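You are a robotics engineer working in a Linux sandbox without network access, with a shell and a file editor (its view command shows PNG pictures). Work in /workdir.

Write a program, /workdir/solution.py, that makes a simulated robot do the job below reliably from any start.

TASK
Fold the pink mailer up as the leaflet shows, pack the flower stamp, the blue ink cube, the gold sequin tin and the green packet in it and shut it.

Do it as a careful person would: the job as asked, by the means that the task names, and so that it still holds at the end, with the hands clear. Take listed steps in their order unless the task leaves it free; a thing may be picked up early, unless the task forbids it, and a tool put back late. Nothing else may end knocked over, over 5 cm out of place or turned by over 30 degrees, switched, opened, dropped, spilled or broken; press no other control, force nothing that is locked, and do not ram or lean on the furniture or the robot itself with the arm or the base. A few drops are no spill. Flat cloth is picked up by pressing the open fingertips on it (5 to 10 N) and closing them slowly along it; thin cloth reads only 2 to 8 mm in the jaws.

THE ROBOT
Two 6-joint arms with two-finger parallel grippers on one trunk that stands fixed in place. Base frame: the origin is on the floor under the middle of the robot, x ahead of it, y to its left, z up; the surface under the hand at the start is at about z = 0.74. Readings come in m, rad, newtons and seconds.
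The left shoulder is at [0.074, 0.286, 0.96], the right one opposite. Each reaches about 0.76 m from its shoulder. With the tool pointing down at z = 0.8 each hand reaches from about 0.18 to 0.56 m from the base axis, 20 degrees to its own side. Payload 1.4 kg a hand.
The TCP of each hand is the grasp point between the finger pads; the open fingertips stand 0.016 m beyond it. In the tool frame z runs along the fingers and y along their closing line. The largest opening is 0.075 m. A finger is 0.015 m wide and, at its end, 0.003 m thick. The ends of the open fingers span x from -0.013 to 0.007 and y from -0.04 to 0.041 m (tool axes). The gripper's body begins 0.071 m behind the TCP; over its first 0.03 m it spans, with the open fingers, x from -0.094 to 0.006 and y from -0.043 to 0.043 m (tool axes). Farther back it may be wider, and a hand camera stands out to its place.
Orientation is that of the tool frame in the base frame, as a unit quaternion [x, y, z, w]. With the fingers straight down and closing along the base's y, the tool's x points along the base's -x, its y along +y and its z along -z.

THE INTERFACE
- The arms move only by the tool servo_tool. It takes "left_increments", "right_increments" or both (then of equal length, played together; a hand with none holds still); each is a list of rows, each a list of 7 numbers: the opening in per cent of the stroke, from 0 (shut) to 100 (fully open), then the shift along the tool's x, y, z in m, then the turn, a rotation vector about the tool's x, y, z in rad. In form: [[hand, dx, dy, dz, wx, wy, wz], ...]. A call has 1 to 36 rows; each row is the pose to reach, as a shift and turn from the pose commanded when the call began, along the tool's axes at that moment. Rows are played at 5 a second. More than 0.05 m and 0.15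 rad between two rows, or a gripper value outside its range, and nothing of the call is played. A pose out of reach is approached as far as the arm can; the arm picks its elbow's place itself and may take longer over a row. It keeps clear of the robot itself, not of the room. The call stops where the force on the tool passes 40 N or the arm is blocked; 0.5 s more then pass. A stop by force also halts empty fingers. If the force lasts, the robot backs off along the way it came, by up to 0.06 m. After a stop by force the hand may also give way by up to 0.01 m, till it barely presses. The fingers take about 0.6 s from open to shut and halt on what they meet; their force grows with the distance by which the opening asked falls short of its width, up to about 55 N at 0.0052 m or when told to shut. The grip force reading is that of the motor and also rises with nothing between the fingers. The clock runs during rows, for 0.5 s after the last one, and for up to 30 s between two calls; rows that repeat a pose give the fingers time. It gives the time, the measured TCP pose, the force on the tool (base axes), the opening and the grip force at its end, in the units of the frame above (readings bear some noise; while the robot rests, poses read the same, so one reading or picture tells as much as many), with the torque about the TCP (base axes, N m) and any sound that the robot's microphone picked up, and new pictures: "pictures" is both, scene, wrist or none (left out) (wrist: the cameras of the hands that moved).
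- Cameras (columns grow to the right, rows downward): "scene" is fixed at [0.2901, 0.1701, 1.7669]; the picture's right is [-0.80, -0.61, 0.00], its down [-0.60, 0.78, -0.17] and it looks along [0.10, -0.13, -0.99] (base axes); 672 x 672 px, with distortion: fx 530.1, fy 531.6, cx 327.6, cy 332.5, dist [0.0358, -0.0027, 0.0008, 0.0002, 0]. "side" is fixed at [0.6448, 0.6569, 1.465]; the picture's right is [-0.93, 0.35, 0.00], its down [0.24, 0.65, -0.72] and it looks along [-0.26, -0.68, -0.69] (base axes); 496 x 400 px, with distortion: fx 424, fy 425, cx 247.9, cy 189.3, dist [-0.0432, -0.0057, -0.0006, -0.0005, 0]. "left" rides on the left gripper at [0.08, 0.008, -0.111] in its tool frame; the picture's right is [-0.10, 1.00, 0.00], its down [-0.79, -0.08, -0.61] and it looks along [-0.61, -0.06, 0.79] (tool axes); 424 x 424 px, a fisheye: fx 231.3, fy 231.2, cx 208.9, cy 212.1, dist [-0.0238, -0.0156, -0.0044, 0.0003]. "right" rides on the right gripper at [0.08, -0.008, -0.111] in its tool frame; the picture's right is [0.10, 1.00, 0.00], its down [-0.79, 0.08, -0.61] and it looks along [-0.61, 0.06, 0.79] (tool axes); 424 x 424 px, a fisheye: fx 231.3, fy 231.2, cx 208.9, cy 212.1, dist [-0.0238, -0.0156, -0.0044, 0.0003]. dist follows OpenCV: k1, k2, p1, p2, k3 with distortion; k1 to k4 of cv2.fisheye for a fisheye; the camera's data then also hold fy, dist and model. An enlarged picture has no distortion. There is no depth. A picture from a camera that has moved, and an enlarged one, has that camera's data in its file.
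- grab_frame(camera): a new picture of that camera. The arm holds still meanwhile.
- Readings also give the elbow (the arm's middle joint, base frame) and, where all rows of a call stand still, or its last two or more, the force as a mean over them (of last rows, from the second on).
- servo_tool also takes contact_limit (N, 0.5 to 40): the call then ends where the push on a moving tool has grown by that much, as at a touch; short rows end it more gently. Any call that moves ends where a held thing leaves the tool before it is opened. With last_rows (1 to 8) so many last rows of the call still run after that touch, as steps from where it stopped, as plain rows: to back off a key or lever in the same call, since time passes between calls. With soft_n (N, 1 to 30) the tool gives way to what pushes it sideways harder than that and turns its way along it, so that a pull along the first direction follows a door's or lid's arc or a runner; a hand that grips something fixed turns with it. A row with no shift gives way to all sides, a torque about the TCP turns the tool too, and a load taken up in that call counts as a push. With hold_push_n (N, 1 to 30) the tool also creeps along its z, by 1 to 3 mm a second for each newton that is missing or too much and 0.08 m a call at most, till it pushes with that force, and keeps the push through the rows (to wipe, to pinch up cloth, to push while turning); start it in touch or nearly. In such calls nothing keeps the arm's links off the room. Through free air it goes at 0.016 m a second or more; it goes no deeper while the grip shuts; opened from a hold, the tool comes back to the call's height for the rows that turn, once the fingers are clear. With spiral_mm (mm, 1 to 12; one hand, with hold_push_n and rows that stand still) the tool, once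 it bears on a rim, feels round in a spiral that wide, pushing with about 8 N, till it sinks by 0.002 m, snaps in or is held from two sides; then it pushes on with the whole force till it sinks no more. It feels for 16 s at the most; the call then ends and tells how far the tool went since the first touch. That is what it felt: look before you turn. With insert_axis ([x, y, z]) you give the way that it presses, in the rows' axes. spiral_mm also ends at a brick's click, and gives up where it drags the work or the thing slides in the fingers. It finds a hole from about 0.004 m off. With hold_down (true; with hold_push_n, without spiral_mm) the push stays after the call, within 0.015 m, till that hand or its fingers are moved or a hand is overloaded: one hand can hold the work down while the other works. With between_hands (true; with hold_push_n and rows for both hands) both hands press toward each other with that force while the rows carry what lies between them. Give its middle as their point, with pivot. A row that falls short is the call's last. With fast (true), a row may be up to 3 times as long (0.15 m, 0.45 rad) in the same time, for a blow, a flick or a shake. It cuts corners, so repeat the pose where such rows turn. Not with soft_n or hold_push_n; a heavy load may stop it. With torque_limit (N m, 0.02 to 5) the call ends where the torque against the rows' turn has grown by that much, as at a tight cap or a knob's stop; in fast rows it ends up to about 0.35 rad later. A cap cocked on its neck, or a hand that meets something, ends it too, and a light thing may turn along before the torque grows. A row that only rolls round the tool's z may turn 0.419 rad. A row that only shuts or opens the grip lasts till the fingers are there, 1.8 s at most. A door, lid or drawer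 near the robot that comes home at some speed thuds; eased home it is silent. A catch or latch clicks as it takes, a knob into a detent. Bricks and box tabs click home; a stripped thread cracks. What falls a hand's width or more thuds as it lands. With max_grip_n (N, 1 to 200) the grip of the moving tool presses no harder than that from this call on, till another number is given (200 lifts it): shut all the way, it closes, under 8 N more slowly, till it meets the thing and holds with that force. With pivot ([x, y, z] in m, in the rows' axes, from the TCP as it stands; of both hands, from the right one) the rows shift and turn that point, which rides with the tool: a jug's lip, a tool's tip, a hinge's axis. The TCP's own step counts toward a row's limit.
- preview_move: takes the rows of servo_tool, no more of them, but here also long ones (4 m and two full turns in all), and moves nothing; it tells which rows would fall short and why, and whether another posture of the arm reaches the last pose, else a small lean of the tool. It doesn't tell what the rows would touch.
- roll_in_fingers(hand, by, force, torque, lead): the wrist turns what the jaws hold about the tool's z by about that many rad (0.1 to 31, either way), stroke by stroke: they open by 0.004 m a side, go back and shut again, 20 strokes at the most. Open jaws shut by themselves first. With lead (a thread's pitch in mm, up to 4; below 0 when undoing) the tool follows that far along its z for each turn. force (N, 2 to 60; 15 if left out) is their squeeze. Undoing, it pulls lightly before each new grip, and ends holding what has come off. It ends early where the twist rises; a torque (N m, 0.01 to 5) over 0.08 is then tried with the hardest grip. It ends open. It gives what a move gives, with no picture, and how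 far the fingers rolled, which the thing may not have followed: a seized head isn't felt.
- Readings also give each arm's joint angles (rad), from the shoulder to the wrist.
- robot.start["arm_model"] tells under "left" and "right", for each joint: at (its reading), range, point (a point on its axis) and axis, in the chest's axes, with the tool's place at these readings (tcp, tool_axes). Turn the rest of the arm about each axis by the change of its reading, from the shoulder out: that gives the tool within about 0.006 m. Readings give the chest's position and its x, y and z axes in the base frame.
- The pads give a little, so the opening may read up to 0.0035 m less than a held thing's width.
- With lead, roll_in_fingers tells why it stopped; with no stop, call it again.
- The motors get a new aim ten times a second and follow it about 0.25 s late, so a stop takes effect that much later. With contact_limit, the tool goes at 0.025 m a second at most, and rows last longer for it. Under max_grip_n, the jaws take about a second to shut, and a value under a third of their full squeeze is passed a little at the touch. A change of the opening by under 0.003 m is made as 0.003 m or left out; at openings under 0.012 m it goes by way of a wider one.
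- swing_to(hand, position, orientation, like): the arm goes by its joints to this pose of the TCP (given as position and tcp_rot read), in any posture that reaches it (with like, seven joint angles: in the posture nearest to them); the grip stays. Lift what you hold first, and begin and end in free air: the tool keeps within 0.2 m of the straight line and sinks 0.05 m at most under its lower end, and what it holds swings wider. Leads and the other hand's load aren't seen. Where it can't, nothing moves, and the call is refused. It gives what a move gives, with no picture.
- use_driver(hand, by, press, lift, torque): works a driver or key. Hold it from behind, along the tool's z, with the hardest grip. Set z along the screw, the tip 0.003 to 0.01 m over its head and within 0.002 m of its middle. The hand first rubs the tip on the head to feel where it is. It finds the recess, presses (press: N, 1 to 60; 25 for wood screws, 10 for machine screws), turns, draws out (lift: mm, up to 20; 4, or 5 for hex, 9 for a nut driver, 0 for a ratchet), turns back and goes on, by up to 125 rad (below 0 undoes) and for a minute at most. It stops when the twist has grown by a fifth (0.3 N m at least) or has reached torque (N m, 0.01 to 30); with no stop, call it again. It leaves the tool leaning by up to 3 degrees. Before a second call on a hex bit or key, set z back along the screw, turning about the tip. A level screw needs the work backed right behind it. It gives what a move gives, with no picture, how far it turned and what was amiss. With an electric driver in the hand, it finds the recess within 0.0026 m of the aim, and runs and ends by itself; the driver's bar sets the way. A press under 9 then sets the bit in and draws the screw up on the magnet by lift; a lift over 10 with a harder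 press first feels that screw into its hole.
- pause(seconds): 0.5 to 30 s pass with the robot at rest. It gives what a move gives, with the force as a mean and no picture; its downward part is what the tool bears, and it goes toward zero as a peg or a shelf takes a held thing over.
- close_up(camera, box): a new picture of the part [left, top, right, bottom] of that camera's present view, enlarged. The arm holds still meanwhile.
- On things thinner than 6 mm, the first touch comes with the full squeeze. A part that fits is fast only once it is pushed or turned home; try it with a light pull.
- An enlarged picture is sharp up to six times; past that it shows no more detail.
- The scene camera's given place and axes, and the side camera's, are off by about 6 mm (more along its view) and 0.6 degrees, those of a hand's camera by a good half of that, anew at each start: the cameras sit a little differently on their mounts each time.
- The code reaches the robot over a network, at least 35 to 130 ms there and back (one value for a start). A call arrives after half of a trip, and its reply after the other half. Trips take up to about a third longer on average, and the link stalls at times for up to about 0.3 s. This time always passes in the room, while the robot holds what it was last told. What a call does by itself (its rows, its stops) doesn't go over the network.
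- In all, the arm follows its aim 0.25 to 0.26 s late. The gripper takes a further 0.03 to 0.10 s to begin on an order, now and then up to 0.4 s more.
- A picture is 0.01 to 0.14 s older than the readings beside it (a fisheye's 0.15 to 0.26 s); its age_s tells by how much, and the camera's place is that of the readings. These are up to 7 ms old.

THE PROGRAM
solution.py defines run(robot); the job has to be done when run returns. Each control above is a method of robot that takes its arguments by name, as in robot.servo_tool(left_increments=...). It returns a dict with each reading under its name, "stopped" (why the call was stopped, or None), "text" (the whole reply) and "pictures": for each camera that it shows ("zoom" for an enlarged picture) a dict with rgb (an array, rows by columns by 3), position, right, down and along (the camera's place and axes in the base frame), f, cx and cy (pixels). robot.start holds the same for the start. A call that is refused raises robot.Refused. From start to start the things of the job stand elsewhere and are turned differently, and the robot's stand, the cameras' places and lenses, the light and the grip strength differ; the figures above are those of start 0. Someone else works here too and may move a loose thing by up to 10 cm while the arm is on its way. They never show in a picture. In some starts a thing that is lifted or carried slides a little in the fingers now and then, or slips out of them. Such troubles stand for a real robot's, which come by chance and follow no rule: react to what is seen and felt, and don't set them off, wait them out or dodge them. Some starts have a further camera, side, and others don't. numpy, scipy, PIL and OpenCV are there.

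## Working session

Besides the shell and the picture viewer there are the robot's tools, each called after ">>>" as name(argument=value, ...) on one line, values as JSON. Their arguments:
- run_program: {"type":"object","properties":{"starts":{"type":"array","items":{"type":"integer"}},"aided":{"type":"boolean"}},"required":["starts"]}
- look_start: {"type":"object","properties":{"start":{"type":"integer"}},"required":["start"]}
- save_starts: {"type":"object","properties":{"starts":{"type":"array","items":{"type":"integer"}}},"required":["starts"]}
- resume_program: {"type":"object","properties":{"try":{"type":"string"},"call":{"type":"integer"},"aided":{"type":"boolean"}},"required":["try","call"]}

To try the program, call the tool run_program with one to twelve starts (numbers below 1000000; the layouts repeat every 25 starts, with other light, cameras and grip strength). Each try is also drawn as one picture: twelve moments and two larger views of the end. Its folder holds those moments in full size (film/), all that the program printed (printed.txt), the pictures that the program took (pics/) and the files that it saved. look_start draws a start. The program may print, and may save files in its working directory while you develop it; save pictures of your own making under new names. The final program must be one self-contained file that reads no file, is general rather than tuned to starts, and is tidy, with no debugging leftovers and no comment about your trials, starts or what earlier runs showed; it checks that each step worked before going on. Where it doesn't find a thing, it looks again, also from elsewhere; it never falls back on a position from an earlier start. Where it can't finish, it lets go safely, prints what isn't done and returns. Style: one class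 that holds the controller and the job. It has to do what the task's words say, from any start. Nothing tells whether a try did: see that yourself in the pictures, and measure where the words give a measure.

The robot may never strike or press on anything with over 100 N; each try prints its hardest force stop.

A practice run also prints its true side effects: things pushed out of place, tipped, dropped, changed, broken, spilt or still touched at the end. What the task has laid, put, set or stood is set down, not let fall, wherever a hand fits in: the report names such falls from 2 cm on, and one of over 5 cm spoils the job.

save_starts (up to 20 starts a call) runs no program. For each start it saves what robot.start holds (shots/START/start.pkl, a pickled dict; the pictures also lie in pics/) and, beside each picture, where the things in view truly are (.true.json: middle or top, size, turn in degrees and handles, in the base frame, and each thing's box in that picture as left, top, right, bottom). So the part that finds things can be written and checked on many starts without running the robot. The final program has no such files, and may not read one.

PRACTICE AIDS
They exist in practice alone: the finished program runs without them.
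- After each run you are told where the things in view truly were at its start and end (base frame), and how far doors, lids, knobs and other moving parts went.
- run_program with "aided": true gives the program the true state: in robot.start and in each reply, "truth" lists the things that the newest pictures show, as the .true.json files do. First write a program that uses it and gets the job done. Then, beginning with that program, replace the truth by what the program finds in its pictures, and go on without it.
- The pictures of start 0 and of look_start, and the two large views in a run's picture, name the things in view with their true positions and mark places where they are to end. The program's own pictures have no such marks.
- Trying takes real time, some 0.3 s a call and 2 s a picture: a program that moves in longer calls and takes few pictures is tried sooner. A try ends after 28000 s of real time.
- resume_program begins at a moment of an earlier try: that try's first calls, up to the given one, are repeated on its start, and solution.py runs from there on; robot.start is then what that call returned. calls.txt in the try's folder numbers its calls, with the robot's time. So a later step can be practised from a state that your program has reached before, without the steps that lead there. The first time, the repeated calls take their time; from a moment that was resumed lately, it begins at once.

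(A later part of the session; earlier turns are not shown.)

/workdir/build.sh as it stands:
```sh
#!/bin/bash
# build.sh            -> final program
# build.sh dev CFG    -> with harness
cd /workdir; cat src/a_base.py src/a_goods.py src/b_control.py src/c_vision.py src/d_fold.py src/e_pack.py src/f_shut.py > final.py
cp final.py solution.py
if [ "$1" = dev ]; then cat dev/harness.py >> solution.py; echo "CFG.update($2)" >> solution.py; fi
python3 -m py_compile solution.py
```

```bash
cd /workdir && cat src/d_fold.py
```

```text
    # ------------------------------------------------------- common actions

    def rest(self, *hands):
        """Takes hands to the mailer's sides, from where their cameras see it."""
        x, y, _ = self.box_place()
        pose = table_pose(np.clip(x, 380, 430), np.clip(y, 60, 200), 5)
        for hand in hands:
            self.use(hand, TIP)
        self.travel({hand: [self.in_base(hand, at((-10, 200, 130), Rz(-90) @ Ry(-30), FULL_GAP, NONE), pose)]
                     for hand in hands}, step=40, swing=8, grip=200)
        for hand in hands:
            self.regain_command(hand)

    def release(self, hand, back=50.0):
        """Opens a hand a little and draws it back along its fingers."""
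        gap = min(FULL_GAP, max(self.gap(hand) + 6, 32.0))
        self.travel({hand: [at(push=NONE), at(gap=gap)]}, dwell=2, grip=200)
        self.withdraw(hand, back)

    def withdraw(self, hand, back):
        tip, turn = self.aim(hand)
        self.travel({hand: [at(push=NONE), at(tip - back * turn[:, 2])]})

    def let_go(self):
        for hand in HANDS:
            for action in (self.release, self.rise, self.rest):
                try:
                    action(hand)
                except RuntimeError as trouble:
                    print(f"While letting go: {trouble}.")

    def rise(self, hand, height=115.0):
        tip = self.aim(hand)[0]
        self.travel({hand: [at(push=NONE), at(tip + Z * max(0.0, TABLE + height - tip[2]))]})

    def pinch(self, hand, way, grip, least, most):
        """Shuts a hand at the end of a way and checks what it holds."""
        self.go(hand, *way, at(gap=0), dwell=4, grip=grip)
        self.check_grip(hand, least, most)

    def check_grip(self, hand, least=0.8, most=6.0):
        if not least < self.gap(hand) < most:
            raise RuntimeError(f"the {hand} hand does not hold the card")

    def check_way(self, hand, most=17.0):
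        if np.linalg.norm(self.spot(hand)[0] - self.aim(hand)[0]) > most:
            raise RuntimeError(f"the {hand} hand is held up")

    def bear_on(self, hand, place, turn, gap, force):
        """Stands a hand's fingertips on the mailer and leans on it."""
        self.use(hand, HEEL)
        self.go(hand, at(place + 30 * Z, turn, gap), at(place + 8 * Z))
        self.lean(hand, place, force)

    def lean(self, hand, place, force, way=-Z):
        push = 0.35 * force
        self.go(hand, at(place), at(push=push * way), step=5)
        for _ in range(4):
            lacking = force - self.borne(hand)
            if lacking < 0.17 * force:
                return
            push += min(8.0, 0.55 * lacking)
            self.go(hand, at(push=push * way))

    def slide(self, hands, place, drag=0.0):
        """Moves the mailer along the table with hands that hold it or bear on it."""
        start, (origin, axes) = self.box_place(), self.box_pose()
        change = np.r_[place[:2] - start[:2], wrapped(place[2] - start[2])]
        ways = {}
        for hand in hands:
            tip, turn = self.aim(hand)
            poses = [table_pose(*(start + t * change)) for t in sweep(0, 1, 0.125)[1:]]
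            way = [(shift + spin @ axes.T @ (tip - origin), spin @ axes.T @ turn) for shift, spin in poses]
            course = way[-1][0] - tip
            push = self.pushes[hand] + drag * course / (np.linalg.norm(course) + 2)
            ways[hand] = [at(*pose, push=push) for pose in way]
        self.travel(ways, step=12, swing=3, dwell=2)
        self.assume_place(place)

    def off_place(self, name):
        return np.linalg.norm((self.box_place() - self.places[name]) * (1.5, 1, 3))

    def best_place(self, wanted, options, footprint, start=None):
        """The option nearest the wanted place where a footprint, also on its way from start, is clear."""
        def cost(place):
            way = [place] if start is None else [start + t * (place - start) for t in (0.4, 0.7, 1.0)]
            room = min(self.clearance(stop, footprint) for stop in way)
            return np.linalg.norm((place - wanted) * (1.5, 1, 2)) + 12 * max(0.0, 15 - room)

        return min(map(np.array, options), key=cost)

    # --------------------------------------------------------- first steps

    def survey(self):
        """Finds the blank, learns how arms and cameras truly sit, and chooses where to work."""
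        self.travel({hand: [ASIDE[hand]] for hand in HANDS}, step=45, swing=8)
        for hand in HANDS:
            self.regain_command(hand)
        self.state, self.covariance = first_estimate()
        scene = self.picture("scene")
        self.assume_place(vec(400, 100, 0))
        self.assume_place(self.search_box(scene, sweep(-180, 176, 4)), 30)
        self.state, self.covariance, _ = self.fit([scene], (10, 6, 4, 3, 3))
        self.map_room(scene)
        x, y, _ = self.box_place()
        middle = vec(np.clip(x + 30, 370, 450), np.clip(y, 60, 160), TABLE + 110)
        for number, (lean, pitch, roll) in enumerate([(10, 10, 0), (10, 35, 60), (30, 20, -60), (-10, 30, 0)]):
            ways = {}
            for hand, mirror in MIRROR.items():
                tip = middle + mirror @ (170 * Y)
                facing = Rz(bearing(tip - self.chains[hand].points[0]))
                ways[hand] = [at(tip, facing @ mirror @ Rx(-lean) @ Ry(-pitch) @ Rz(-roll) @ mirror @ DOWN)]
            self.travel(ways, step=40, swing=8, dwell=1)
            if number == 0:
                for hand in HANDS:
                    self.fit_fingers(hand)
            pictures = [self.picture(camera) for camera in ("scene",) + HANDS]
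            self.follow_box(pictures[0], 1.0)
            self.state, self.covariance, share = self.fit(pictures, (30, 30, 20, 14, 10, 6, 4, 3, 3))
            if share < 0.5:
                raise RuntimeError("the blank does not look as expected")
        self.choose_places()

    def choose_places(self):
        """Places to lay the blank, to fold its walls and to pack it, clear of the other things."""
        def rims(*names):
            return np.vstack([PANELS[name].rim for name in PANELS if name.endswith(names)])

        def patch(xs, ys):
            return np.array([(x, y, 0) for x in sweep(*xs, 15) for y in sweep(*ys, 15)])

        def in_reach(place):
            origin, axes = table_pose(*place)
            return np.linalg.norm((origin + axes @ vec(150, -50, 0) - self.chains["right"].points[0])[:2]) < 650

        sides, ys = rims("back_ear", "inner"), sweep(110, 190, 10)
        folding = np.vstack([sides, patch((-30, 20), (-262, 262)), patch((60, 185), (-140, 140))])
        fold = self.best_place(vec(410, 120, 7), itertools.product(sweep(400, 410, 5), ys, (7, 10)), folding)
        flat = np.vstack([sides, rims("tuck", "wing"), patch((150, 260), (140, 200))])
        options = filter(in_reach, itertools.product(sweep(325, 375, 10), ys, sweep(4, 20, 4)))
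        self.places = {
            "fold": fold,
            "flat": self.best_place(vec(365, fold[1], 8), options, flat, self.box_place()),
            "pack": self.best_place(vec(405, 60, 8), [(405, y, 8) for y in sweep(60, 90, 10)], patch((-65, 65), (-105, 105)))}

    def lay_out(self):
        """Slides the flat blank to its place under two fingertips."""
        place = self.places["flat"]
        for _ in range(4):
            now = self.box_place()
            if self.off_place("flat") < 24:
                return
            spot = min((vec(0, 150, 3), vec(90, 125, 3), vec(190, 105, 3)),
                       key=lambda spot: abs((now[0] + place[0]) / 2 + spot[0] - 440))
            turns = {}
            for hand in HANDS:
                self.use(hand, TIP)
                ends = [self.in_base(hand, at(spot), table_pose(*end))[0] for end in (now, place)]
                far = max(np.linalg.norm((end - self.chains[hand].points[0])[:2]) for end in ends)
                facing = Rz(bearing(sum(ends) / 2 - self.chains[hand].points[0]) - (now[2] + place[2]) / 2)
                turns[hand] = Rx(-8) @ MIRROR[hand] @ facing @ MIRROR[hand] @ Ry(-np.interp(far, (400, 650), (0, 44)))
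            self.together({hand: [at(spot + 60 * Z, turns[hand], 0)] for hand in HANDS}, step=40, swing=8, dwell=1)
            self.look()
            if np.linalg.norm(self.box_place() - now) > 12:
                continue
            self.together({hand: [at(spot + 9 * Z)] for hand in HANDS})
            self.together({hand: [at(spot), at(push=-7 * Z)] for hand in HANDS}, step=5, dwell=1)
            self.slide(HANDS, place, 3.5)
            self.together({hand: [at(push=NONE), at(spot + 90 * Z, gap=FULL_GAP)] for hand in HANDS}, dwell=1)
            self.look()
        raise RuntimeError("the blank does not stay under the fingers")

    # ---------------------------------------------------- front and back wall

    def raise_wing(self, force):
        """Pushes the left wing up by its edge, to have a handle on the flat blank."""
        hinge, length, gap = WING_HINGE + 192 * X, 53.1, 41.0
        edge, place = hinge + length * Y, vec(150, 50, 3)
        facing = bearing(self.local("right", self.chains["right"].points[0]) - place) + 180
        self.use("right", HEEL)
        self.bear_on("right", place, self.posture("right", (place, place + 40 * Z), (
            Rz(facing) @ Ry(-pitch) for pitch in sweep(8, 48, 4))), FULL_GAP, 24)
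        self.use("left", pad_corner(Rx(-9) @ Ry(-12), Y, gap))
        turn = self.posture("left", (edge, hinge + 60 * Z), (Rx(-9) @ Ry(-pitch) for pitch in sweep(12, 40, 4)))
        self.go("left", at(edge + vec(0, 25, 45), turn, gap), dwell=1)
        self.look()
        self.go("left", at(edge + vec(0, 5, 8)))
        self.go("left", at(edge + vec(0, 4, -2.5)), step=5, dwell=1)
        bearing_down = self.pushes["right"][2] * Z
        self.together({"left": [at(edge + vec(0, 4 - 4 * t, -2.5), push=-t * (force * Y + 6 * Z)) for t in (0.25, 0.5, 0.75, 1)],
                       "right": [at(push=bearing_down - 0.4 * t * force * Y) for t in (0.25, 0.5, 0.75, 1)]}, dwell=1)
        self.go("left", *(at(arc(hinge, Y, a, length, 1.5) + 3 * Z, push=-arc(NONE, Y, a, force) - max(0, 6 - 0.6 * a) * Z)
                          for a in sweep(5, 60, 5)), step=4)
        clear = arc(hinge, Y, 45, length + 12)
        self.together({"left": [at(clear, push=NONE), at(clear + vec(5, 40, 0))], "right": [at(push=bearing_down)]},
                      step=15, dwell=1)
        self.look(left_wing=(0, 48))

    def wing_grip(self, back=0.0, lid=0.0, wing=None, lift=0.0, push=None, gap=None, away=0.0):
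        """The waypoint that holds the left wing; lift tips the blank up about its front wall."""
        high = np.interp(lift, (32, 70), (0, 1))
        wing = np.interp(back, (10, 90), (40, 2)) - 18 * high if wing is None else wing
        turn, shift = panel_pose("left_wing", back=back, lid=lid, left_wing=wing)
        tip = FRONT_HINGE + Ry(-lift) @ (turn @ (WING_HINGE + vec(204, 43, 0)) + shift - FRONT_HINGE)
        turn = Ry(-lift) @ turn @ Rx(-90) @ Ry(np.interp(back, (5, 90), (-12, 52)) + 35 * high)
        return at(tip + away * turn[:, 2], turn, gap, push)

    def take_flat_wing(self):
        for force in (9, 11, 13):
            if self.angle("left_wing") < 13:
                self.raise_wing(force)
        if self.angle("left_wing") < 13:
            raise RuntimeError("the wing does not come up")
        turn = self.wing_grip()[1]
        self.use("left", pad_corner(turn, Y, 28))
        self.go("left", at((196, 160, 40), turn, 28), at((196, 152, 5)))
        self.go("left", at((196, 120, 5)), step=10)
        self.use("left", PAD)
        self.go("left", self.wing_grip(gap=9), step=8)
        self.pinch("left", [], 14, 0.8, 6)
        self.assume_angles({"left_wing": 38})

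    def take_raised_wing(self):
        angles = [self.angle(name) for name in ("back", "lid", "left_wing")]
        self.use("left", PAD)
        self.go("left", self.wing_grip(*angles, gap=50, away=75), self.wing_grip(*angles))
        self.pinch("left", [], 14, 0.8, 6)

    def crease_front(self):
        """Tips the blank up over its front wall, which then stands off the table."""
        self.rise("right", 60)
        self.bear_on("right", vec(-95, 15, 3), Rx(-25) @ Rz(-90), 37, 24)
        self.go("left", *(self.wing_grip(min(5, a / 6), lift=a) for a in sweep(6, 70, 7)), step=20)
        self.go("left", *(self.wing_grip(5, lift=a) for a in (60, 50, 40, 32)), step=30)
        self.rise("right", 55)
        self.use("right", HEEL)
        self.together({"left": [self.wing_grip(5, lift=a) for a in (20, 10, 0)],
                       "right": [at((-85, 30, 75)), at((-50, 60, 90)), at((-5, 75, 90), Rz(-90) @ Ry(-42), 40)]}, step=20, dwell=1)
        self.check_grip("left")
        self.look(front=(0, 48))
        if self.angle("front") < 18:
            raise RuntimeError("the front wall does not stay off the table")

    def raise_back(self):
        """Bends the back wall half up and takes the blank to the folding place."""
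        self.bear_on("right", vec(-5, 42, 3), Rz(-90) @ Ry(-42), 8, 24)
        self.go("left", *(self.wing_grip(b, push=Ry(-b) @ Z * b / 70) for b in sweep(self.angle("back") + 10, 90, 10)), step=20)
        self.go("left", *(self.wing_grip(b, push=NONE) for b in sweep(80, 48, 11)), step=20)
        self.assume_angles({"back": 47, "lid": 0, "left_wing": 26})
        self.check_grip("left")
        self.go("right", at(push=-2 * Z))
        self.slide(HANDS, self.places["fold"])
        self.rise("right", 60)

    def back_by_grip(self):
        """The back wall's angle, told by where the left hand holds the lid while it leans back."""
        x, _, z = self.local("left", self.spot("left")[0]) - BACK_HINGE
        wall, lid, span = 63.2, 79.3, np.hypot(x, z)
        return bearing((x, z)) + np.degrees(np.arccos(min(1.0, (wall ** 2 + span ** 2 - lid ** 2) / (2 * wall * span))))

    def fold_back(self):
        """Folds the back wall far over by the left wing, so that it springs back to upright."""
        if self.angle("back") < 14:
            self.take_flat_wing()
        else:
            self.take_raised_wing()
        if self.angle("front") < 18:
            self.crease_front()
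        if self.angle("back") < 40 or self.off_place("fold") > 40:
            self.raise_back()
        self.use("right", HEEL)
        self.go("right", at((0, 205, 70), Rz(-90) @ Ry(-30), FULL_GAP), dwell=1)
        self.look(back=(30, 90))
        self.bear_on("right", vec(0, 212, 3), Rz(-90) @ Ry(-30), FULL_GAP, 27)
        self.go("left", *(self.wing_grip(b, push=Ry(-b) @ Z * b / 70) for b in sweep(self.angle("back"), 130, 10)), step=20)
        self.go("left", self.wing_grip(130), dwell=2, grip=45)
        self.go("left", *(self.wing_grip(*angles, push=-8 * Z) for angles in [(136, -12), (141, -26), (144, -38)]), step=8)
        for back in sweep(147, 175, 4):
            self.go("left", self.wing_grip(back, 100 - back, push=-10 * Z), dwell=1)
            if self.back_by_grip() > 154.5 or self.borne("left") > 27:
                break
        self.wait(7)
        self.check_grip("left")
        way = [(135, -35, 2), (118, -8, -10), (100, 12, -20), (90, 22, -28), (90, 22, -28), (85, 10, -12), (82, 0, 0)]
        self.go("left", *(self.wing_grip(*angles, push=NONE) for angles in way), step=20)
        self.release("left")
        self.rise("right")
        self.rest(*HANDS)
        self.assume_angles({"back": 88, "lid": -19, "left_wing": 3, "left_back_ear": -32, "right_back_ear": -32}, 8)
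        self.look(back=(60, 100), lid=(-36, 8))
        if self.angle("back") < 80:
            raise RuntimeError("the back wall does not stand")

    def fold_front(self):
        """Pushes the front wall far over, so that it springs back to upright."""
        hinge, turn, gap = FRONT_HINGE + 48 * Y, Rx(-33) @ Ry(-18) @ Rz(-90), 30.0

        def behind(angle, force):
            return at(arc(hinge, -X, angle, np.interp(angle, (20, 70), (56, 54)), 1.5) + 3 * Z,
                      push=Ry(angle) @ Z * force * np.interp(angle, (20, 60, 135), (0, 2, 3.5)))

        self.use("right", HEEL)
        self.together({"left": [at((-60, 150, 140), turn, gap)], "right": [at((10, 100, 110), Rz(-90) @ Ry(-42), 8)]})
        self.bear_on("right", vec(16, 42, 3), Rz(-90) @ Ry(-42), 8, 24)
        self.use("left", pad_corner(turn, -X, gap))
        start = self.angle("front")
        under = arc(hinge, -X, start, 62.8, 1.5) + vec(3, 0, -12)
        self.go("left", at(under + vec(-22, 0, 30)), at(under - 16 * X))
        self.go("left", at(under), step=6)
        self.go("left", *(behind(a, 1) for a in sweep(start - 5, 142, 9)), step=10, dwell=1)
        for far in sweep(147, 171, 4):
            self.go("left", behind(far, 1), dwell=1)
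            x, _, z = self.local("left", self.spot("left")[0]) - hinge
            if bearing((-x, z)) > 155 or self.borne("left") > 25:
                break
        self.wait(7)
        self.go("left", *(behind(a, 0) for a in sweep(far, 70, 14)), at(arc(hinge, -X, 60, 80, 14) + 10 * Z), step=15)
        self.rise("right")
        self.go("left", at((-60, 190, 130)))
        self.rest(*HANDS)
        self.assume_angles({"front": 88, "left_front_ear": -38, "right_front_ear": -38}, 8)
        self.look(front=(40, 100))
        if self.angle("front") < 80:
            raise RuntimeError("the front wall does not stand")

    # --------------------------------------------------- ears and side walls

    def hold_front(self, hand):
        """Takes the mailer by its front wall; gives the grip's place and turn."""
        def on_wall(angle, y=55.0, z=32.0):
            return vec(-61.5 - z / np.tan(np.radians(angle)), y, z)

        wall, turn = self.angle("front"), Rz(-90) @ Ry(-35)
        self.use(hand, TIP)
        self.go(hand, at(on_wall(80, 80, 105), turn, 40), at(on_wall(wall - 4, 65, 70)), at(on_wall(wall)))
        self.pinch(hand, [at(gap=20), at(on_wall(90), gap=8)], 30, 0.8, 6)
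        self.go(hand, at(push=-4 * Z), dwell=1)
        self.assume_angles({"front": 90})
        return on_wall(90), turn

    def hold_side(self, hand):
        """Takes the mailer by a finished side wall; gives the grip's place and turn."""
        place, turn = vec(-8, 94.8, 30), Ry(-24)
        self.use(hand, TIP)
        self.go(hand, at(place + 70 * Z, turn, 32), at(place))
        self.pinch(hand, [at(gap=14)], 30, 5, 13)
        self.go(hand, at(push=-4 * Z), dwell=1)
        return place, turn

    def fold_ear(self, hand, wall):
        """Pushes an ear in and far round with the shut fingers, so that it springs back to square."""
        name, is_back = f"left_{wall}_ear", wall == "back"
        end, stands, far = (1 if is_back else -1), self.angle(wall), (148 if is_back else 146)

        def behind(angle, force=0.0, offset=NONE):
            leans = stands - is_back * np.interp(angle, (90, 150), (0, 12))
            turn, shift = panel_pose(name, **{wall: leans, name: angle})
            tip = turn @ vec(end * 91.5, 138.8, -4.5 if is_back else -2.5) + shift
            tool = (Rx(-np.interp(angle, (60, 100, 135), (50, 25, 8)))
                    @ Ry(-np.interp(angle, (0, 60, 100, 135), (15, 45, 45, 39))) if is_back else Rz(-90) @ Ry(-33))
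            return at(np.maximum(tip, (-np.inf, -np.inf, 24)) + offset, tool, 0, force * turn[:, 2])

        way_in = [(18, 70, 75), (18, 40, 10), (14, 0, 0)] if is_back else [(-18, 30, 75), (-18, 10, 10), (-14, 0, 0)]
        self.use(hand, TIP)
        self.go(hand, *(behind(-45, 0, offset) for offset in way_in))
        self.go(hand, *(behind(a, 1) for a in sweep(-45, 90, 15)), *(behind(a, 1.3) for a in sweep(102, far, 12)), step=15, dwell=1)
        self.wait(5)
        self.go(hand, *(behind(a) for a in sweep(far, 70, 16)[1:]), behind(70, 0, (0, 15, 10)), behind(70, 0, (0, 25, 75)))
        self.assume_angles({f"{hand}_{wall}_ear": 88})

    def fold_ears(self, hand):
        holder, ears = OTHER[hand], {wall: f"{hand}_{wall}_ear" for wall in ("front", "back")}
        self.hold_front(holder)
        if self.off_place("fold") > 30:
            self.slide([holder], self.places["fold"])
        self.look()
        for wall, ear in ears.items():
            if self.angle(ear) < 55:
                self.fold_ear(hand, wall)
        self.rest(hand)
        self.release(holder, 70)
        self.rest(holder)
        self.look(back=(56, 100), **{ear: (-48, 100) for ear in ears.values()})
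        if min(map(self.angle, ears.values())) < 55:
            raise RuntimeError(f"the {hand} ears are not in")

    def right_back(self, hand):
        """Pushes the back wall upright again where the ears have pulled it back."""
        def behind(angle, out=0.0, force=0.0):
            return at(arc(BACK_HINGE + (78 + out) * Y, X, angle, np.interp(angle, (40, 90), (52, 38)), 3),
                      Rx(-62) @ Ry(-12), 0, -force * X)

        self.use(hand, HEEL)
        self.go(hand, behind(45, 100))
        self.go(hand, behind(45), step=15)
        self.go(hand, *(behind(a, force=2) for a in sweep(55, 96, 11)), step=10, dwell=1)
        self.go(hand, behind(65), behind(65, 100))
        self.assume_angles({"back": 85})

    def side_waypoint(self, y, z, lean, gap=0.0, pitch=24.0):
        """A waypoint at a side wall, for the pad of the finger nearer the mailer's middle."""
        turn = Rx(-lean) @ Ry(-pitch)
        return at(vec(-8, y, z) + turn @ Y * gap / 2, turn, gap)

    def roll_side(self, hand, grip):
        """Tips the mailer to get a finger under a side flap, raises it and rolls its end inward."""
        def tipped(angle, force=0.0):
            return at(98.2 * Y + Rx(-angle) @ (grip[0] - 98.2 * Y), Rx(-angle) @ grip[1], push=-force * Z)

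        def raising(angle):
            _, y, z = arc(SIDE_HINGE, Y, angle, 116 - angle / 45, angle / 22.5)
            return self.side_waypoint(y, z, 42, 0, np.interp(angle, (0, 60), (10, 24)))

        def rolling(angle):
            crest = vec(0, 98.2, 64.6) + Rx(min(90, 0.65 * angle)) @ Z * 6.8
            _, y, z = arc(crest, Y, 90 + angle, 44, np.interp(angle, (0, 90, 180), (4, 2.5, 1.5)))
            lean = np.interp(angle, (0, 70, 110, 160), (42, 20, 15, 0))
            outside = (np.interp(angle, (95, 130, 170), (114, 102, 99.7)) - y) / np.cos(np.radians(lean))
            return self.side_waypoint(y, z, lean, np.interp(angle, (10, 70), (0, 70)) if angle < 95 else outside)

        holder = OTHER[hand]
        self.use(hand, TIP)
        self.go(hand, *(self.side_waypoint(250, z, 42, 0, 10) for z in (90, 12)))
        self.go(holder, tipped(7), swing=3.5)
        self.go(hand, self.side_waypoint(214, 9, 42, 0, 10), step=10)
        self.go(holder, tipped(0), tipped(0, 5), swing=2.3)
        self.go(hand, *map(raising, sweep(13, 90, 9)), step=12)
        self.go(hand, *map(rolling, sweep(15, 150, 8)), step=8)

    def squeeze_side(self, hand):
        """Shuts the fingers on a rolled side wall while they rub upward, which lifts its tabs over the base."""
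        for _ in range(3):
            self.go(hand, self.side_waypoint(80.8, 22, 0, 30), step=8, dwell=1, grip=200)
            self.go(hand, *(self.side_waypoint(*pad, 0, gap) for pad, gap in
                            [((82.8, 27), 25), ((84.8, 32), 20), ((86.8, 36), 16), ((89.8, 39), 10), ((93.8, 40), 0)]),
                    dwell=3, grip=55)
            if self.gap(hand) < 12:
                break
            self.go(hand, self.side_waypoint(78.8, 40, 0, 32), dwell=1, grip=200)
        self.check_grip(hand, 5, 12)

    def lock_side(self, hand):
        """Draws a squeezed side wall down till its tabs click into the base."""
        clicks = self.clicks
        self.squeeze_side(hand)
        self.go(hand, self.side_waypoint(93.8, 37, 0), dwell=3, grip=14)
        for z in sweep(32, 5, 3):
            if self.clicks >= clicks + 2 or self.borne(hand) > 30:
                break
            self.go(hand, self.side_waypoint(93.8, z, 0), dwell=1)
        self.go(hand, self.side_waypoint(78.8, z + 5, 0, 30), dwell=2, grip=200)
        self.go(hand, self.side_waypoint(79.8, 100, 0, 30))
        return self.clicks > clicks

    def level_top(self, hand):
        """Presses the inner edge of a side wall's top down level."""
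        place = vec(-4, 92.5, 0)
        self.use(hand, HEEL)
        turn = self.posture(hand, (place + 55 * Z, place + 100 * Z), (Ry(-pitch) for pitch in sweep(4, 44, 4)))
        self.go(hand, at(place + 92 * Z, turn, 0), at(place + 76 * Z))
        for z in sweep(68, 50, 3):
            self.go(hand, at(place + z * Z), dwell=1)
            if self.borne(hand) > 21:
                break
        self.go(hand, at(place + 100 * Z))

    def fold_side(self, hand):
        holder = OTHER[hand]
        grip = self.hold_side(holder) if self.locked else self.hold_front(holder)
        self.look(back=(56, 100))
        if self.angle("back") < 84:
            self.right_back(hand)
        self.roll_side(hand, grip)
        if not self.lock_side(hand):
            raise RuntimeError(f"the {hand} wall's tabs did not click")
        self.locked |= {"front", "back", *(f"{hand}_{part}" for part in ("outer", "top", "inner", "front_ear", "back_ear"))}
        self.regain_command(hand)
        self.level_top(hand)
        self.rest(hand)
        self.release(holder, 70)
        self.rest(holder)
        self.look()

    def bring_near(self):
        """Slides the box to where the right hand reaches all of it."""
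        self.hold_side("right")
        self.go("right", at(push=NONE))
        self.slide(["right"], self.places["pack"])
        self.release("right", 70)
        self.rest(*HANDS)
        self.look(lid=(-40, 8))
```

```bash
cd /workdir && cat src/f_shut.py
```

```text
    # ------------------------------------------------------------ the lid

    def stand_on_side(self, hand):
        """Holds the box down clear of its wing: one fingertip on a side wall's top, the other against its outside."""
        turn, gap = Rx(-70), 16.0
        seat = vec(0, 90, 66) + turn @ Y * gap / 2
        self.use(hand, TIP)
        self.go(hand, at(seat + vec(0, 40, 35), turn, gap), at(seat + vec(0, 16, 8)))
        self.go(hand, at(seat + 8 * Z), step=5)
        self.lean(hand, seat, 17, -Z - 0.15 * Y)

    def lid_grip(self, lid, gap=None, away=0.0, radius=104.0):
        turn = Ry(-max(lid, -10)) @ Rz(-90) @ Ry(-55)
        return at(on_panel("lid", vec(124.7 + radius, 42, 1.5), back=90, lid=lid) + away * turn[:, 2], turn, gap)

    def hold_lid(self, hand):
        lid = self.angle("lid")
        self.use(hand, TIP)
        self.go(hand, self.lid_grip(lid, 60, 100, 134), self.lid_grip(lid, 60, 60, 112), self.lid_grip(lid))
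        self.pinch(hand, [at(gap=20)], 40, 0.8, 6)

    def fold_wing(self, hand):
        """Pushes a wing in and far round while the other hand holds the lid."""
        holder, lid = OTHER[hand], 6.0

        def behind(angle, force=0.0, out=0.0):
            turn, shift = panel_pose("left_wing", back=90, lid=lid, left_wing=angle)
            return at(turn @ vec(198.7, 127.4, -2.5) + shift + out * Y,
                      Ry(-lid - np.interp(angle, (60, 150), (0, 22))) @ Rz(-90) @ Ry(-55), 0, force * turn[:, 2])

        if self.angle("lid") < -8:
            self.stand_on_side(hand)
            self.hold_lid(holder)
            self.go(holder, *(self.lid_grip(angle) for angle in (0, 12, 22, 12, lid)))
            self.rise(hand)
        else:
            self.hold_lid(holder)
            self.go(holder, self.lid_grip(lid))
        self.use(hand, TIP)
        self.go(hand, behind(-25, out=70), behind(-25))
        self.go(hand, *(behind(a, 1) for a in sweep(-10, 90, 15)), *(behind(a, 1.5) for a in sweep(102, 160, 12)), step=15, dwell=1)
        self.wait(5)
        self.go(hand, *(behind(a) for a in sweep(143, 75, 17)), behind(75, out=70))
        self.go(holder, self.lid_grip(0))
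        self.release(holder, 100)
        self.rest(*HANDS)
        self.assume_angles({"lid": -2, f"{hand}_wing": 89})
        self.look(lid=(-24, 16), **{f"{hand}_wing": (0, 104)})
        if self.angle(f"{hand}_wing") < 75:
            raise RuntimeError(f"the {hand} wing is not in")

    def bend_tuck(self):
        """Bends the tuck flap over by its corner."""
        def grip(tuck, gap=None, away=0.0, lid=None):
            lid = np.interp(tuck, (0, 60), (0, -10)) if lid is None else lid
            turn = Ry(-lid - tuck) @ Rz(-90) @ Ry(-52)
            return at(on_panel("tuck", vec(275.8, 52, 1.5), back=90.5, lid=lid, tuck=tuck) + away * turn[:, 2], turn, gap)

        tuck, lid = self.angle("tuck"), self.angle("lid")
        self.use("left", TIP)
        self.go("left", grip(tuck, 50, 90, lid), grip(tuck, 50, 0, lid))
        self.pinch("left", [at(gap=20)], 40, 0.8, 6)
        self.go("left", *map(grip, sweep(tuck, 96, 10)), dwell=1)
        self.go("left", *map(grip, sweep(86, 44, 11)))
        self.go("left", grip(44, 20), dwell=2, grip=200)
        self.go("left", grip(44, 20, 70))
        self.assume_angles({"lid": -6, "tuck": 44})

    def close_lid(self):
        """Steers the tuck flap over with one finger, pinches it in across the lid's edge and presses the lid down."""
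        lid_rest, tuck_rest = self.angle("lid"), self.angle("tuck")
        ajar = np.clip(lid_rest, 34, 52)

        def on_tuck(lid, tuck, radius, above=0.0):
            return on_panel("tuck", vec(243.8 + radius, -5, -above), back=90.5, lid=lid, tuck=tuck)

        def on_lid(lid, above=0.0):
            return on_panel("lid", vec(208.8, -5, -above), back=90.5, lid=lid)

        def span(near, far, push):
            across = far - near
            return at((near + far) / 2, Ry(-bearing(across[::2])) @ Rz(-90) @ Ry(-35), np.linalg.norm(across), push)

        def resistance(lid, tuck):
            """The force at the finger that the two creases take."""
            square = crease_torque(tuck, tuck_rest) / 42
            along = (crease_torque(lid, lid_rest) - square * (42 + 119 * np.cos(np.radians(tuck)))) / (119 * np.sin(np.radians(tuck)))
            return Ry(-90 - lid - tuck) @ vec(along, 0, square)

        def steering(lid, tuck, above=0.0, share=0.8):
            slope = np.interp(min(lid, 34) + tuck, (40, 75, 100, 132), (0, -14, -14, 2)) + max(0.0, lid - 34)
            near = on_tuck(lid, tuck, 42, above)
            return span(near, near + Ry(-slope) @ X * np.interp(tuck, (65, 98), (75, 62)), share * resistance(lid, tuck))

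        def pinching(lid, push=NONE):
            return span(on_tuck(lid, 126, 33), on_lid(lid), 1.2 * Ry(-90 - lid) @ Z + push)

        def pressing(lid, force, above=0.0):
            return span(on_lid(lid, above) - Ry(-8) @ X * 66, on_lid(lid, above), -force * Z)

        self.use("left", HEEL)
        self.go("left", steering(lid_rest, tuck_rest, 32, 0), steering(lid_rest, tuck_rest, 4, 0))
        stops = [(lid_rest, tuck_rest), (max(lid_rest, 20), tuck_rest + 5), (ajar - 1, max(tuck_rest + 10, 64)), (ajar + 1, 82), (ajar, 98)]
        for a, b in zip(stops, stops[1:]):
            self.go("left", *(steering(*angles) for angles in np.linspace(a, b, 5)[1:]), step=10)
            self.check_way("left")
        self.go("left", span(on_tuck(ajar, 103, 41), on_lid(ajar), 0.6 * resistance(ajar, 100)), step=4, dwell=1)
        self.go("left", pinching(ajar + 2, X - Z), step=4, dwell=2)
        for lids in np.array_split(sweep(ajar + 6, 70, 4), 2):
            self.check_way("left", 22)
            self.go("left", *map(pinching, lids), step=6)
        self.go("left", pinching(70), pressing(72, 1), step=6, swing=3.5, dwell=1)
        for lid in (80, 86, 90, 92, 94, 96, 98):
            self.check_way("left")
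            self.go("left", pressing(lid, 2), step=5, dwell=1)
            if self.borne("left") > 10:
                break
        self.withdraw("right", 40)
        self.rest("right")
        self.wait(8)
        self.go("left", pressing(88, 0), pressing(82, 0), pressing(82, 0, 70), step=10)
        self.rest("left")

    def shut(self):
        if self.angle("lid") > 85:
            return
        self.stand_on_side("right")
        self.look(lid=(-24, 60))
        if self.angle("tuck") < 30:
            self.bend_tuck()
            self.look(lid=(-24, 20), tuck=(12, 60))
        if self.angle("tuck") < 30:
            raise RuntimeError("the tuck flap does not stay bent")
        self.close_lid()
        self.assume_angles({"lid": 91, "tuck": 89})
        self.look(lid=(-24, 92), tuck=(36, 92))
        if self.angle("lid") < 85:
            raise RuntimeError("the lid does not stay shut")

    # ------------------------------------------------------------- the job

    def steps(self):
        """Each step, and the hinges that trouble with it may leave anywhere between two angles."""
        def ears(hand):
            return {"back": (56, 100), f"{hand}_front_ear": (-48, 100), f"{hand}_back_ear": (-48, 100)}

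        def wall(hand):
            return {f"{hand}_outer": (0, 92), f"{hand}_top": (0, 92), f"{hand}_inner": (0, 92)}

        def wing(hand):
            return {"lid": (-28, 20), f"{hand}_wing": (-24, 104)}

        return [("finding the blank", {}, self.survey),
                ("fetching far goods", {}, self.fetch_far_goods),
                ("laying the blank out", {}, self.lay_out),
                ("the back wall", {"back": (0, 100), "lid": (-28, 4), "front": (0, 48), "left_wing": (-8, 48)}, self.fold_back),
                ("the front wall", {"front": (0, 100)}, self.fold_front),
                *((f"the {hand} ears", ears(hand), self.fold_ears, hand) for hand in ("left", "right")),
                *((f"the {hand} wall", wall(hand), self.fold_side, hand) for hand in ("right", "left")),
                ("bringing the box near", {}, self.bring_near),
                *((f"packing the {name}", {}, self.pack, name) for name in GOODS),
                *((f"the {hand} wing", wing(hand), self.fold_wing, hand) for hand in ("right", "left")),
                ("shutting the lid", {"lid": (-24, 92), "tuck": (0, 92)}, self.shut)]

    def attempt(self, title, loose, step, *arguments):
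        """Does a step; after trouble it lets go, looks again and tries anew."""
        for number in range(4):
            try:
                if number and self.places:
                    self.look(**loose)
                step(*arguments)
                return True
            except RuntimeError as trouble:
                print(f"Trouble with {title}: {trouble}.")
                self.let_go()
        return False

    def run(self):
        steps = self.steps()
        for number, step in enumerate(steps):
            if not self.attempt(*step):
                print("Not done: " + ", ".join(title for title, *_ in steps[number:]) + ".")
                return
        print("The mailer is folded, packed and shut.")


def run(robot):
    Packer(robot).run()
```

```bash
cd /workdir && ./build.sh dev "loud=False"
```

```text
(no output)
```

>>> run_program(starts=[0,1,5,7,11,16,4,9,10,12,13,14], aided=true)

```text
start 0: the program ran to its end; ended at 721 s after 446 calls; force stops 0; side effects: none; picture: runs/101_start0/film.png
truly, at the start (base frame, m): pink mailer middle [0.308, 0.145, 0.741], turned -109.0 degrees; flower stamp middle [0.435, -0.31, 0.757], turned 41.0 degrees; pink mailer inside top [0.312, 0.144, 0.743], turned -109.0 degrees; blue ink cube middle [0.393, -0.25, 0.757], turned 27.0 degrees; gold sequin tin middle [0.35, -0.189, 0.757], turned 35.0 degrees; green packet middle [0.308, -0.13, 0.757], turned 39.0 degrees; swap goods board middle [0.372, -0.22, 0.744], turned 35.0 degrees; pink mailer right outer wall middle [0.265, 0.023, 0.741], turned to 0.0 degrees (shut 90.0, open 0.0); pink mailer right wall top middle [0.254, -0.01, 0.741], turned to 0.0 degrees (shut 90.0, open 0.0); pink mailer right front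 ear middle [0.181, 0.06, 0.741], turned to -0.0 degrees (shut 90.0, open 0.0); pink mailer right inner wall middle [0.242, -0.043, 0.741], turned to 0.0 degrees (shut 90.0, open 0.0); pink mailer right back ear middle [0.354, -0.001, 0.741], turned to 0.0 degrees (shut 90.0, open 0.0); pink mailer front wall middle [0.22, 0.176, 0.741], turned to 0.0 degrees (shut 90.0, open 0.0); pink mailer back wall middle [0.396, 0.115, 0.741], turned to -0.0 degrees (shut 90.0, open 0.0); pink mailer right lid wing middle [0.447, -0.02, 0.741], turned to 0.0 degrees (shut 90.0, open 0.0); pink mailer lid middle [0.482, 0.084, 0.741], turned to -0.0 degrees (shut 90.0, open 0.0)
truly, at the end (base frame, m): pink mailer middle [0.424, 0.073, 0.741], turned -83.0 degrees; flower stamp middle [0.461, 0.11, 0.751], turned 97.0 degrees; pink mailer inside top [0.428, 0.074, 0.743], turned -83.0 degrees; blue ink cube middle [0.467, 0.043, 0.751], turned 6.0 degrees; gold sequin tin middle [0.393, 0.102, 0.751], turned 27.0 degrees; green packet middle [0.409, 0.035, 0.751], turned 5.0 degrees; pink mailer left wall top middle [0.413, 0.168, 0.804], turned to 92.1 degrees (shut 90.0, open 0.0); pink mailer left outer wall middle [0.412, 0.171, 0.773], turned to 89.6 degrees (shut 90.0, open 0.0); pink mailer right wall top middle [0.436, -0.021, 0.805], turned to 89.8 degrees (shut 90.0, open 0.0); pink mailer left front ear middle [0.379, 0.163, 0.772], turned to 89.5 degrees (shut 90.0, open 0.0); pink mailer left lid wing middle [0.414, 0.16, 0.779], turned to 89.0 degrees (shut 90.0, open 0.0); pink mailer left inner wall middle [0.413, 0.164, 0.773], turned to 87.2 degrees (shut 90.0, open 0.0); pink mailer left back ear middle [0.446, 0.172, 0.771], turned to 89.6 degrees (shut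 90.0, open 0.0); pink mailer right outer wall middle [0.436, -0.025, 0.773], turned to 89.6 degrees (shut 90.0, open 0.0); pink mailer right front ear middle [0.402, -0.025, 0.772], turned to 89.5 degrees (shut 90.0, open 0.0); pink mailer right lid wing middle [0.435, -0.013, 0.779], turned to 89.5 degrees (shut 90.0, open 0.0)
truly, parts that move: pink mailer right outer wall turns from 90 (shut) to 0 (open) degrees: 0 at the start, -15.1 to 90.4 on the way, 89.6 at the end; pink mailer right wall top turns from 90 (shut) to 0 (open) degrees: 0 at the start, -0.3 to 98.9 on the way, 89.8 at the end; pink mailer right front ear turns from 90 (shut) to 0 (open) degrees: -0 at the start, -62.8 to 152.7 on the way, 89.5 at the end; pink mailer right inner wall turns from 90 (shut) to 0 (open) degrees: 0 at the start, 0 to 110.6 on the way, 89.6 at the end; pink mailer right back ear turns from 90 (shut) to 0 (open) degrees: 0 at the start, -71.2 to 148 on the way, 89.5 at the end; pink mailer front wall turns from 90 (shut) to 0 (open) degrees: 0 at the start, 0 to 156.2 on the way, 89.6 at the end; pink mailer back wall turns from 90 (shut) to 0 (open) degrees: -0 at the start, -0.1 to 92.2 on the way, 89.3 at the end; pink mailer right lid wing turns from 90 (shut) to 0 (open) degrees: 0 at the start, -2.5 to 153.7 on the way, 89.5 at the end
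== 0 finding the blank @0 t=0.0 real=0
   {'fold': [410.0, 120.0, 7.0], 'flat': [375.0, 190.0, 4.0], 'pack': [405.0, 60.0, 8.0]} [312.7 145.2 -19.2] [308. 145. -19.   0.]
== 1 fetching far goods @22 t=18.6 real=37
== 2 laying the blank out @28 t=32.9 real=70
== 3 the back wall @39 t=47.7 real=92
== 4 the front wall @100 t=147.4 real=266
== 5 the left ears @120 t=182.0 real=304
== 6 the right ears @142 t=232.6 real=399
== 7 the right wall @163 t=281.7 real=479
== 8 the left wall @207 t=346.9 real=589
== 9 bringing the box near @246 t=405.4 real=679
== 10 packing the flower stamp @257 t=422.6 real=699
== 11 packing the blue ink cube @286 t=465.8 real=741
== 12 packing the gold sequin tin @315 t=505.9 real=785
== 13 packing the green packet @344 t=546.5 real=832
== 14 the right wing @368 t=578.6 real=864
== 15 the left wing @390 t=621.3 real=936
== 16 shutting the lid @404 t=648.5 real=976

start 1: the program ran to its end; ended at 711 s after 430 calls; force stops 0; side effects: none; picture: runs/101_start1/film.png
truly, at the start (base frame, m): pink mailer middle [0.326, 0.139, 0.741], turned -107.0 degrees; flower stamp middle [0.449, -0.343, 0.757], turned 68.0 degrees; pink mailer inside top [0.33, 0.138, 0.743], turned -107.0 degrees; blue ink cube middle [0.385, -0.309, 0.757], turned 54.0 degrees; gold sequin tin middle [0.32, -0.274, 0.757], turned 62.0 degrees; green packet middle [0.255, -0.239, 0.757], turned 66.0 degrees; pink mailer right outer wall middle [0.287, 0.015, 0.741], turned to 0.0 degrees (shut 90.0, open 0.0); swap goods board middle [0.352, -0.291, 0.744], turned 62.0 degrees; pink mailer right wall top middle [0.277, -0.018, 0.741], turned to 0.0 degrees (shut 90.0, open 0.0); pink mailer right inner wall middle [0.267, -0.051, 0.741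], turned to 0.0 degrees (shut 90.0, open 0.0); pink mailer right front ear middle [0.202, 0.049, 0.741], turned to -0.0 degrees (shut 90.0, open 0.0); pink mailer right back ear middle [0.377, -0.005, 0.741], turned to 0.0 degrees (shut 90.0, open 0.0); pink mailer front wall middle [0.237, 0.167, 0.741], turned to 0.0 degrees (shut 90.0, open 0.0); pink mailer back wall middle [0.415, 0.111, 0.741], turned to -0.0 degrees (shut 90.0, open 0.0); pink mailer right lid wing middle [0.47, -0.021, 0.741], turned to 0.0 degrees (shut 90.0, open 0.0); pink mailer lid middle [0.502, 0.084, 0.741], turned to -0.0 degrees (shut 90.0, open 0.0)
truly, at the end (base frame, m): pink mailer middle [0.421, 0.068, 0.741], turned -83.0 degrees; flower stamp middle [0.457, 0.107, 0.751], turned 98.0 degrees; pink mailer inside top [0.424, 0.068, 0.743], turned -83.0 degrees; blue ink cube middle [0.466, 0.041, 0.751], turned 97.0 degrees; gold sequin tin middle [0.388, 0.097, 0.751], turned 64.0 degrees; green packet middle [0.406, 0.03, 0.751], turned 7.0 degrees; pink mailer right wall top middle [0.433, -0.026, 0.804], turned to 90.5 degrees (shut 90.0, open 0.0); pink mailer left wall top middle [0.408, 0.162, 0.804], turned to 92.1 degrees (shut 90.0, open 0.0); pink mailer right outer wall middle [0.433, -0.03, 0.773], turned to 89.6 degrees (shut 90.0, open 0.0); pink mailer left outer wall middle [0.408, 0.166, 0.773], turned to 89.6 degrees (shut 90.0, open 0.0); pink mailer right front ear middle [0.399, -0.031, 0.772], turned to 89.5 degrees (shut 90.0, open 0.0); pink mailer right lid wing middle [0.433, -0.019, 0.779], turned to 89.1 degrees (shut 90.0, open 0.0); pink mailer right inner wall middle [0.432, -0.023, 0.773], turned to 88.9 degrees (shut 90.0, open 0.0); pink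 mailer left lid wing middle [0.41, 0.154, 0.779], turned to 91.1 degrees (shut 90.0, open 0.0); pink mailer left inner wall middle [0.409, 0.159, 0.773], turned to 87.2 degrees (shut 90.0, open 0.0); pink mailer left front ear middle [0.374, 0.158, 0.772], turned to 89.5 degrees (shut 90.0, open 0.0)
truly, parts that move: pink mailer right outer wall turns from 90 (shut) to 0 (open) degrees: 0 at the start, -11.2 to 90.4 on the way, 89.6 at the end; pink mailer right wall top turns from 90 (shut) to 0 (open) degrees: 0 at the start, -0.4 to 98.1 on the way, 90.5 at the end; pink mailer right inner wall turns from 90 (shut) to 0 (open) degrees: 0 at the start, 0 to 110.9 on the way, 88.9 at the end; pink mailer right front ear turns from 90 (shut) to 0 (open) degrees: -0 at the start, -64.5 to 154.5 on the way, 89.5 at the end; pink mailer right back ear turns from 90 (shut) to 0 (open) degrees: 0 at the start, -68.7 to 146 on the way, 89.5 at the end; pink mailer front wall turns from 90 (shut) to 0 (open) degrees: 0 at the start, 0 to 156.7 on the way, 89.6 at the end; pink mailer back wall turns from 90 (shut) to 0 (open) degrees: -0 at the start, -0.1 to 92.2 on the way, 89.3 at the end; pink mailer right lid wing turns from 90 (shut) to 0 (open) degrees: 0 at the start, -2.4 to 150.8 on the way, 89.1 at the end
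== 0 finding the blank @0 t=0.0 real=0
   {'fold': [410.0, 120.0, 7.0], 'flat': [355.0, 120.0, 4.0], 'pack': [405.0, 60.0, 8.0]} [319.9 142.6 -17.3] [326. 139. -17.   0.]
== 1 fetching far goods @22 t=19.6 real=35
== 2 laying the blank out @28 t=34.4 real=63
== 3 the back wall @39 t=48.1 real=82
== 4 the front wall @100 t=148.3 real=247
== 5 the left ears @120 t=183.5 real=285
== 6 the right ears @141 t=231.9 real=371
== 7 the right wall @162 t=282.1 real=449
== 8 the left wall @205 t=347.5 real=562
== 9 bringing the box near @243 t=406.7 real=650
== 10 packing the flower stamp @254 t=424.0 real=669
== 11 packing the blue ink cube @283 t=467.7 real=715
== 12 packing the gold sequin tin @307 t=502.5 real=747
== 13 packing the green packet @331 t=536.0 real=785
== 14 the right wing @355 t=568.7 real=818
== 15 the left wing @375 t=609.9 real=887
== 16 shutting the lid @389 t=637.5 real=930

start 5: the program ran to its end; ended at 757 s after 451 calls; force stops 0; side effects: none; picture: runs/101_start5/film.png
truly, at the start (base frame, m): pink mailer middle [0.323, 0.194, 0.741], turned -99.0 degrees; flower stamp middle [0.503, -0.335, 0.757], turned 8.0 degrees; pink mailer inside top [0.327, 0.194, 0.743], turned -99.0 degrees; blue ink cube middle [0.502, -0.262, 0.757], turned -6.0 degrees; gold sequin tin middle [0.5, -0.188, 0.757], turned 2.0 degrees; green packet middle [0.498, -0.115, 0.757], turned 6.0 degrees; pink mailer right outer wall middle [0.302, 0.066, 0.741], turned to 0.0 degrees (shut 90.0, open 0.0); swap goods board middle [0.501, -0.225, 0.744], turned 2.0 degrees; pink mailer right wall top middle [0.296, 0.032, 0.741], turned to 0.0 degrees (shut 90.0, open 0.0); pink mailer right inner wall middle [0.291, -0.002, 0.741],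 turned to 0.0 degrees (shut 90.0, open 0.0); pink mailer right front ear middle [0.213, 0.088, 0.741], turned to -0.0 degrees (shut 90.0, open 0.0); pink mailer right back ear middle [0.394, 0.059, 0.741], turned to 0.0 degrees (shut 90.0, open 0.0); pink mailer front wall middle [0.231, 0.209, 0.741], turned to 0.0 degrees (shut 90.0, open 0.0); pink mailer back wall middle [0.415, 0.179, 0.741], turned to -0.0 degrees (shut 90.0, open 0.0); pink mailer right lid wing middle [0.488, 0.055, 0.741], turned to 0.0 degrees (shut 90.0, open 0.0); pink mailer lid middle [0.505, 0.165, 0.741], turned to -0.0 degrees (shut 90.0, open 0.0)
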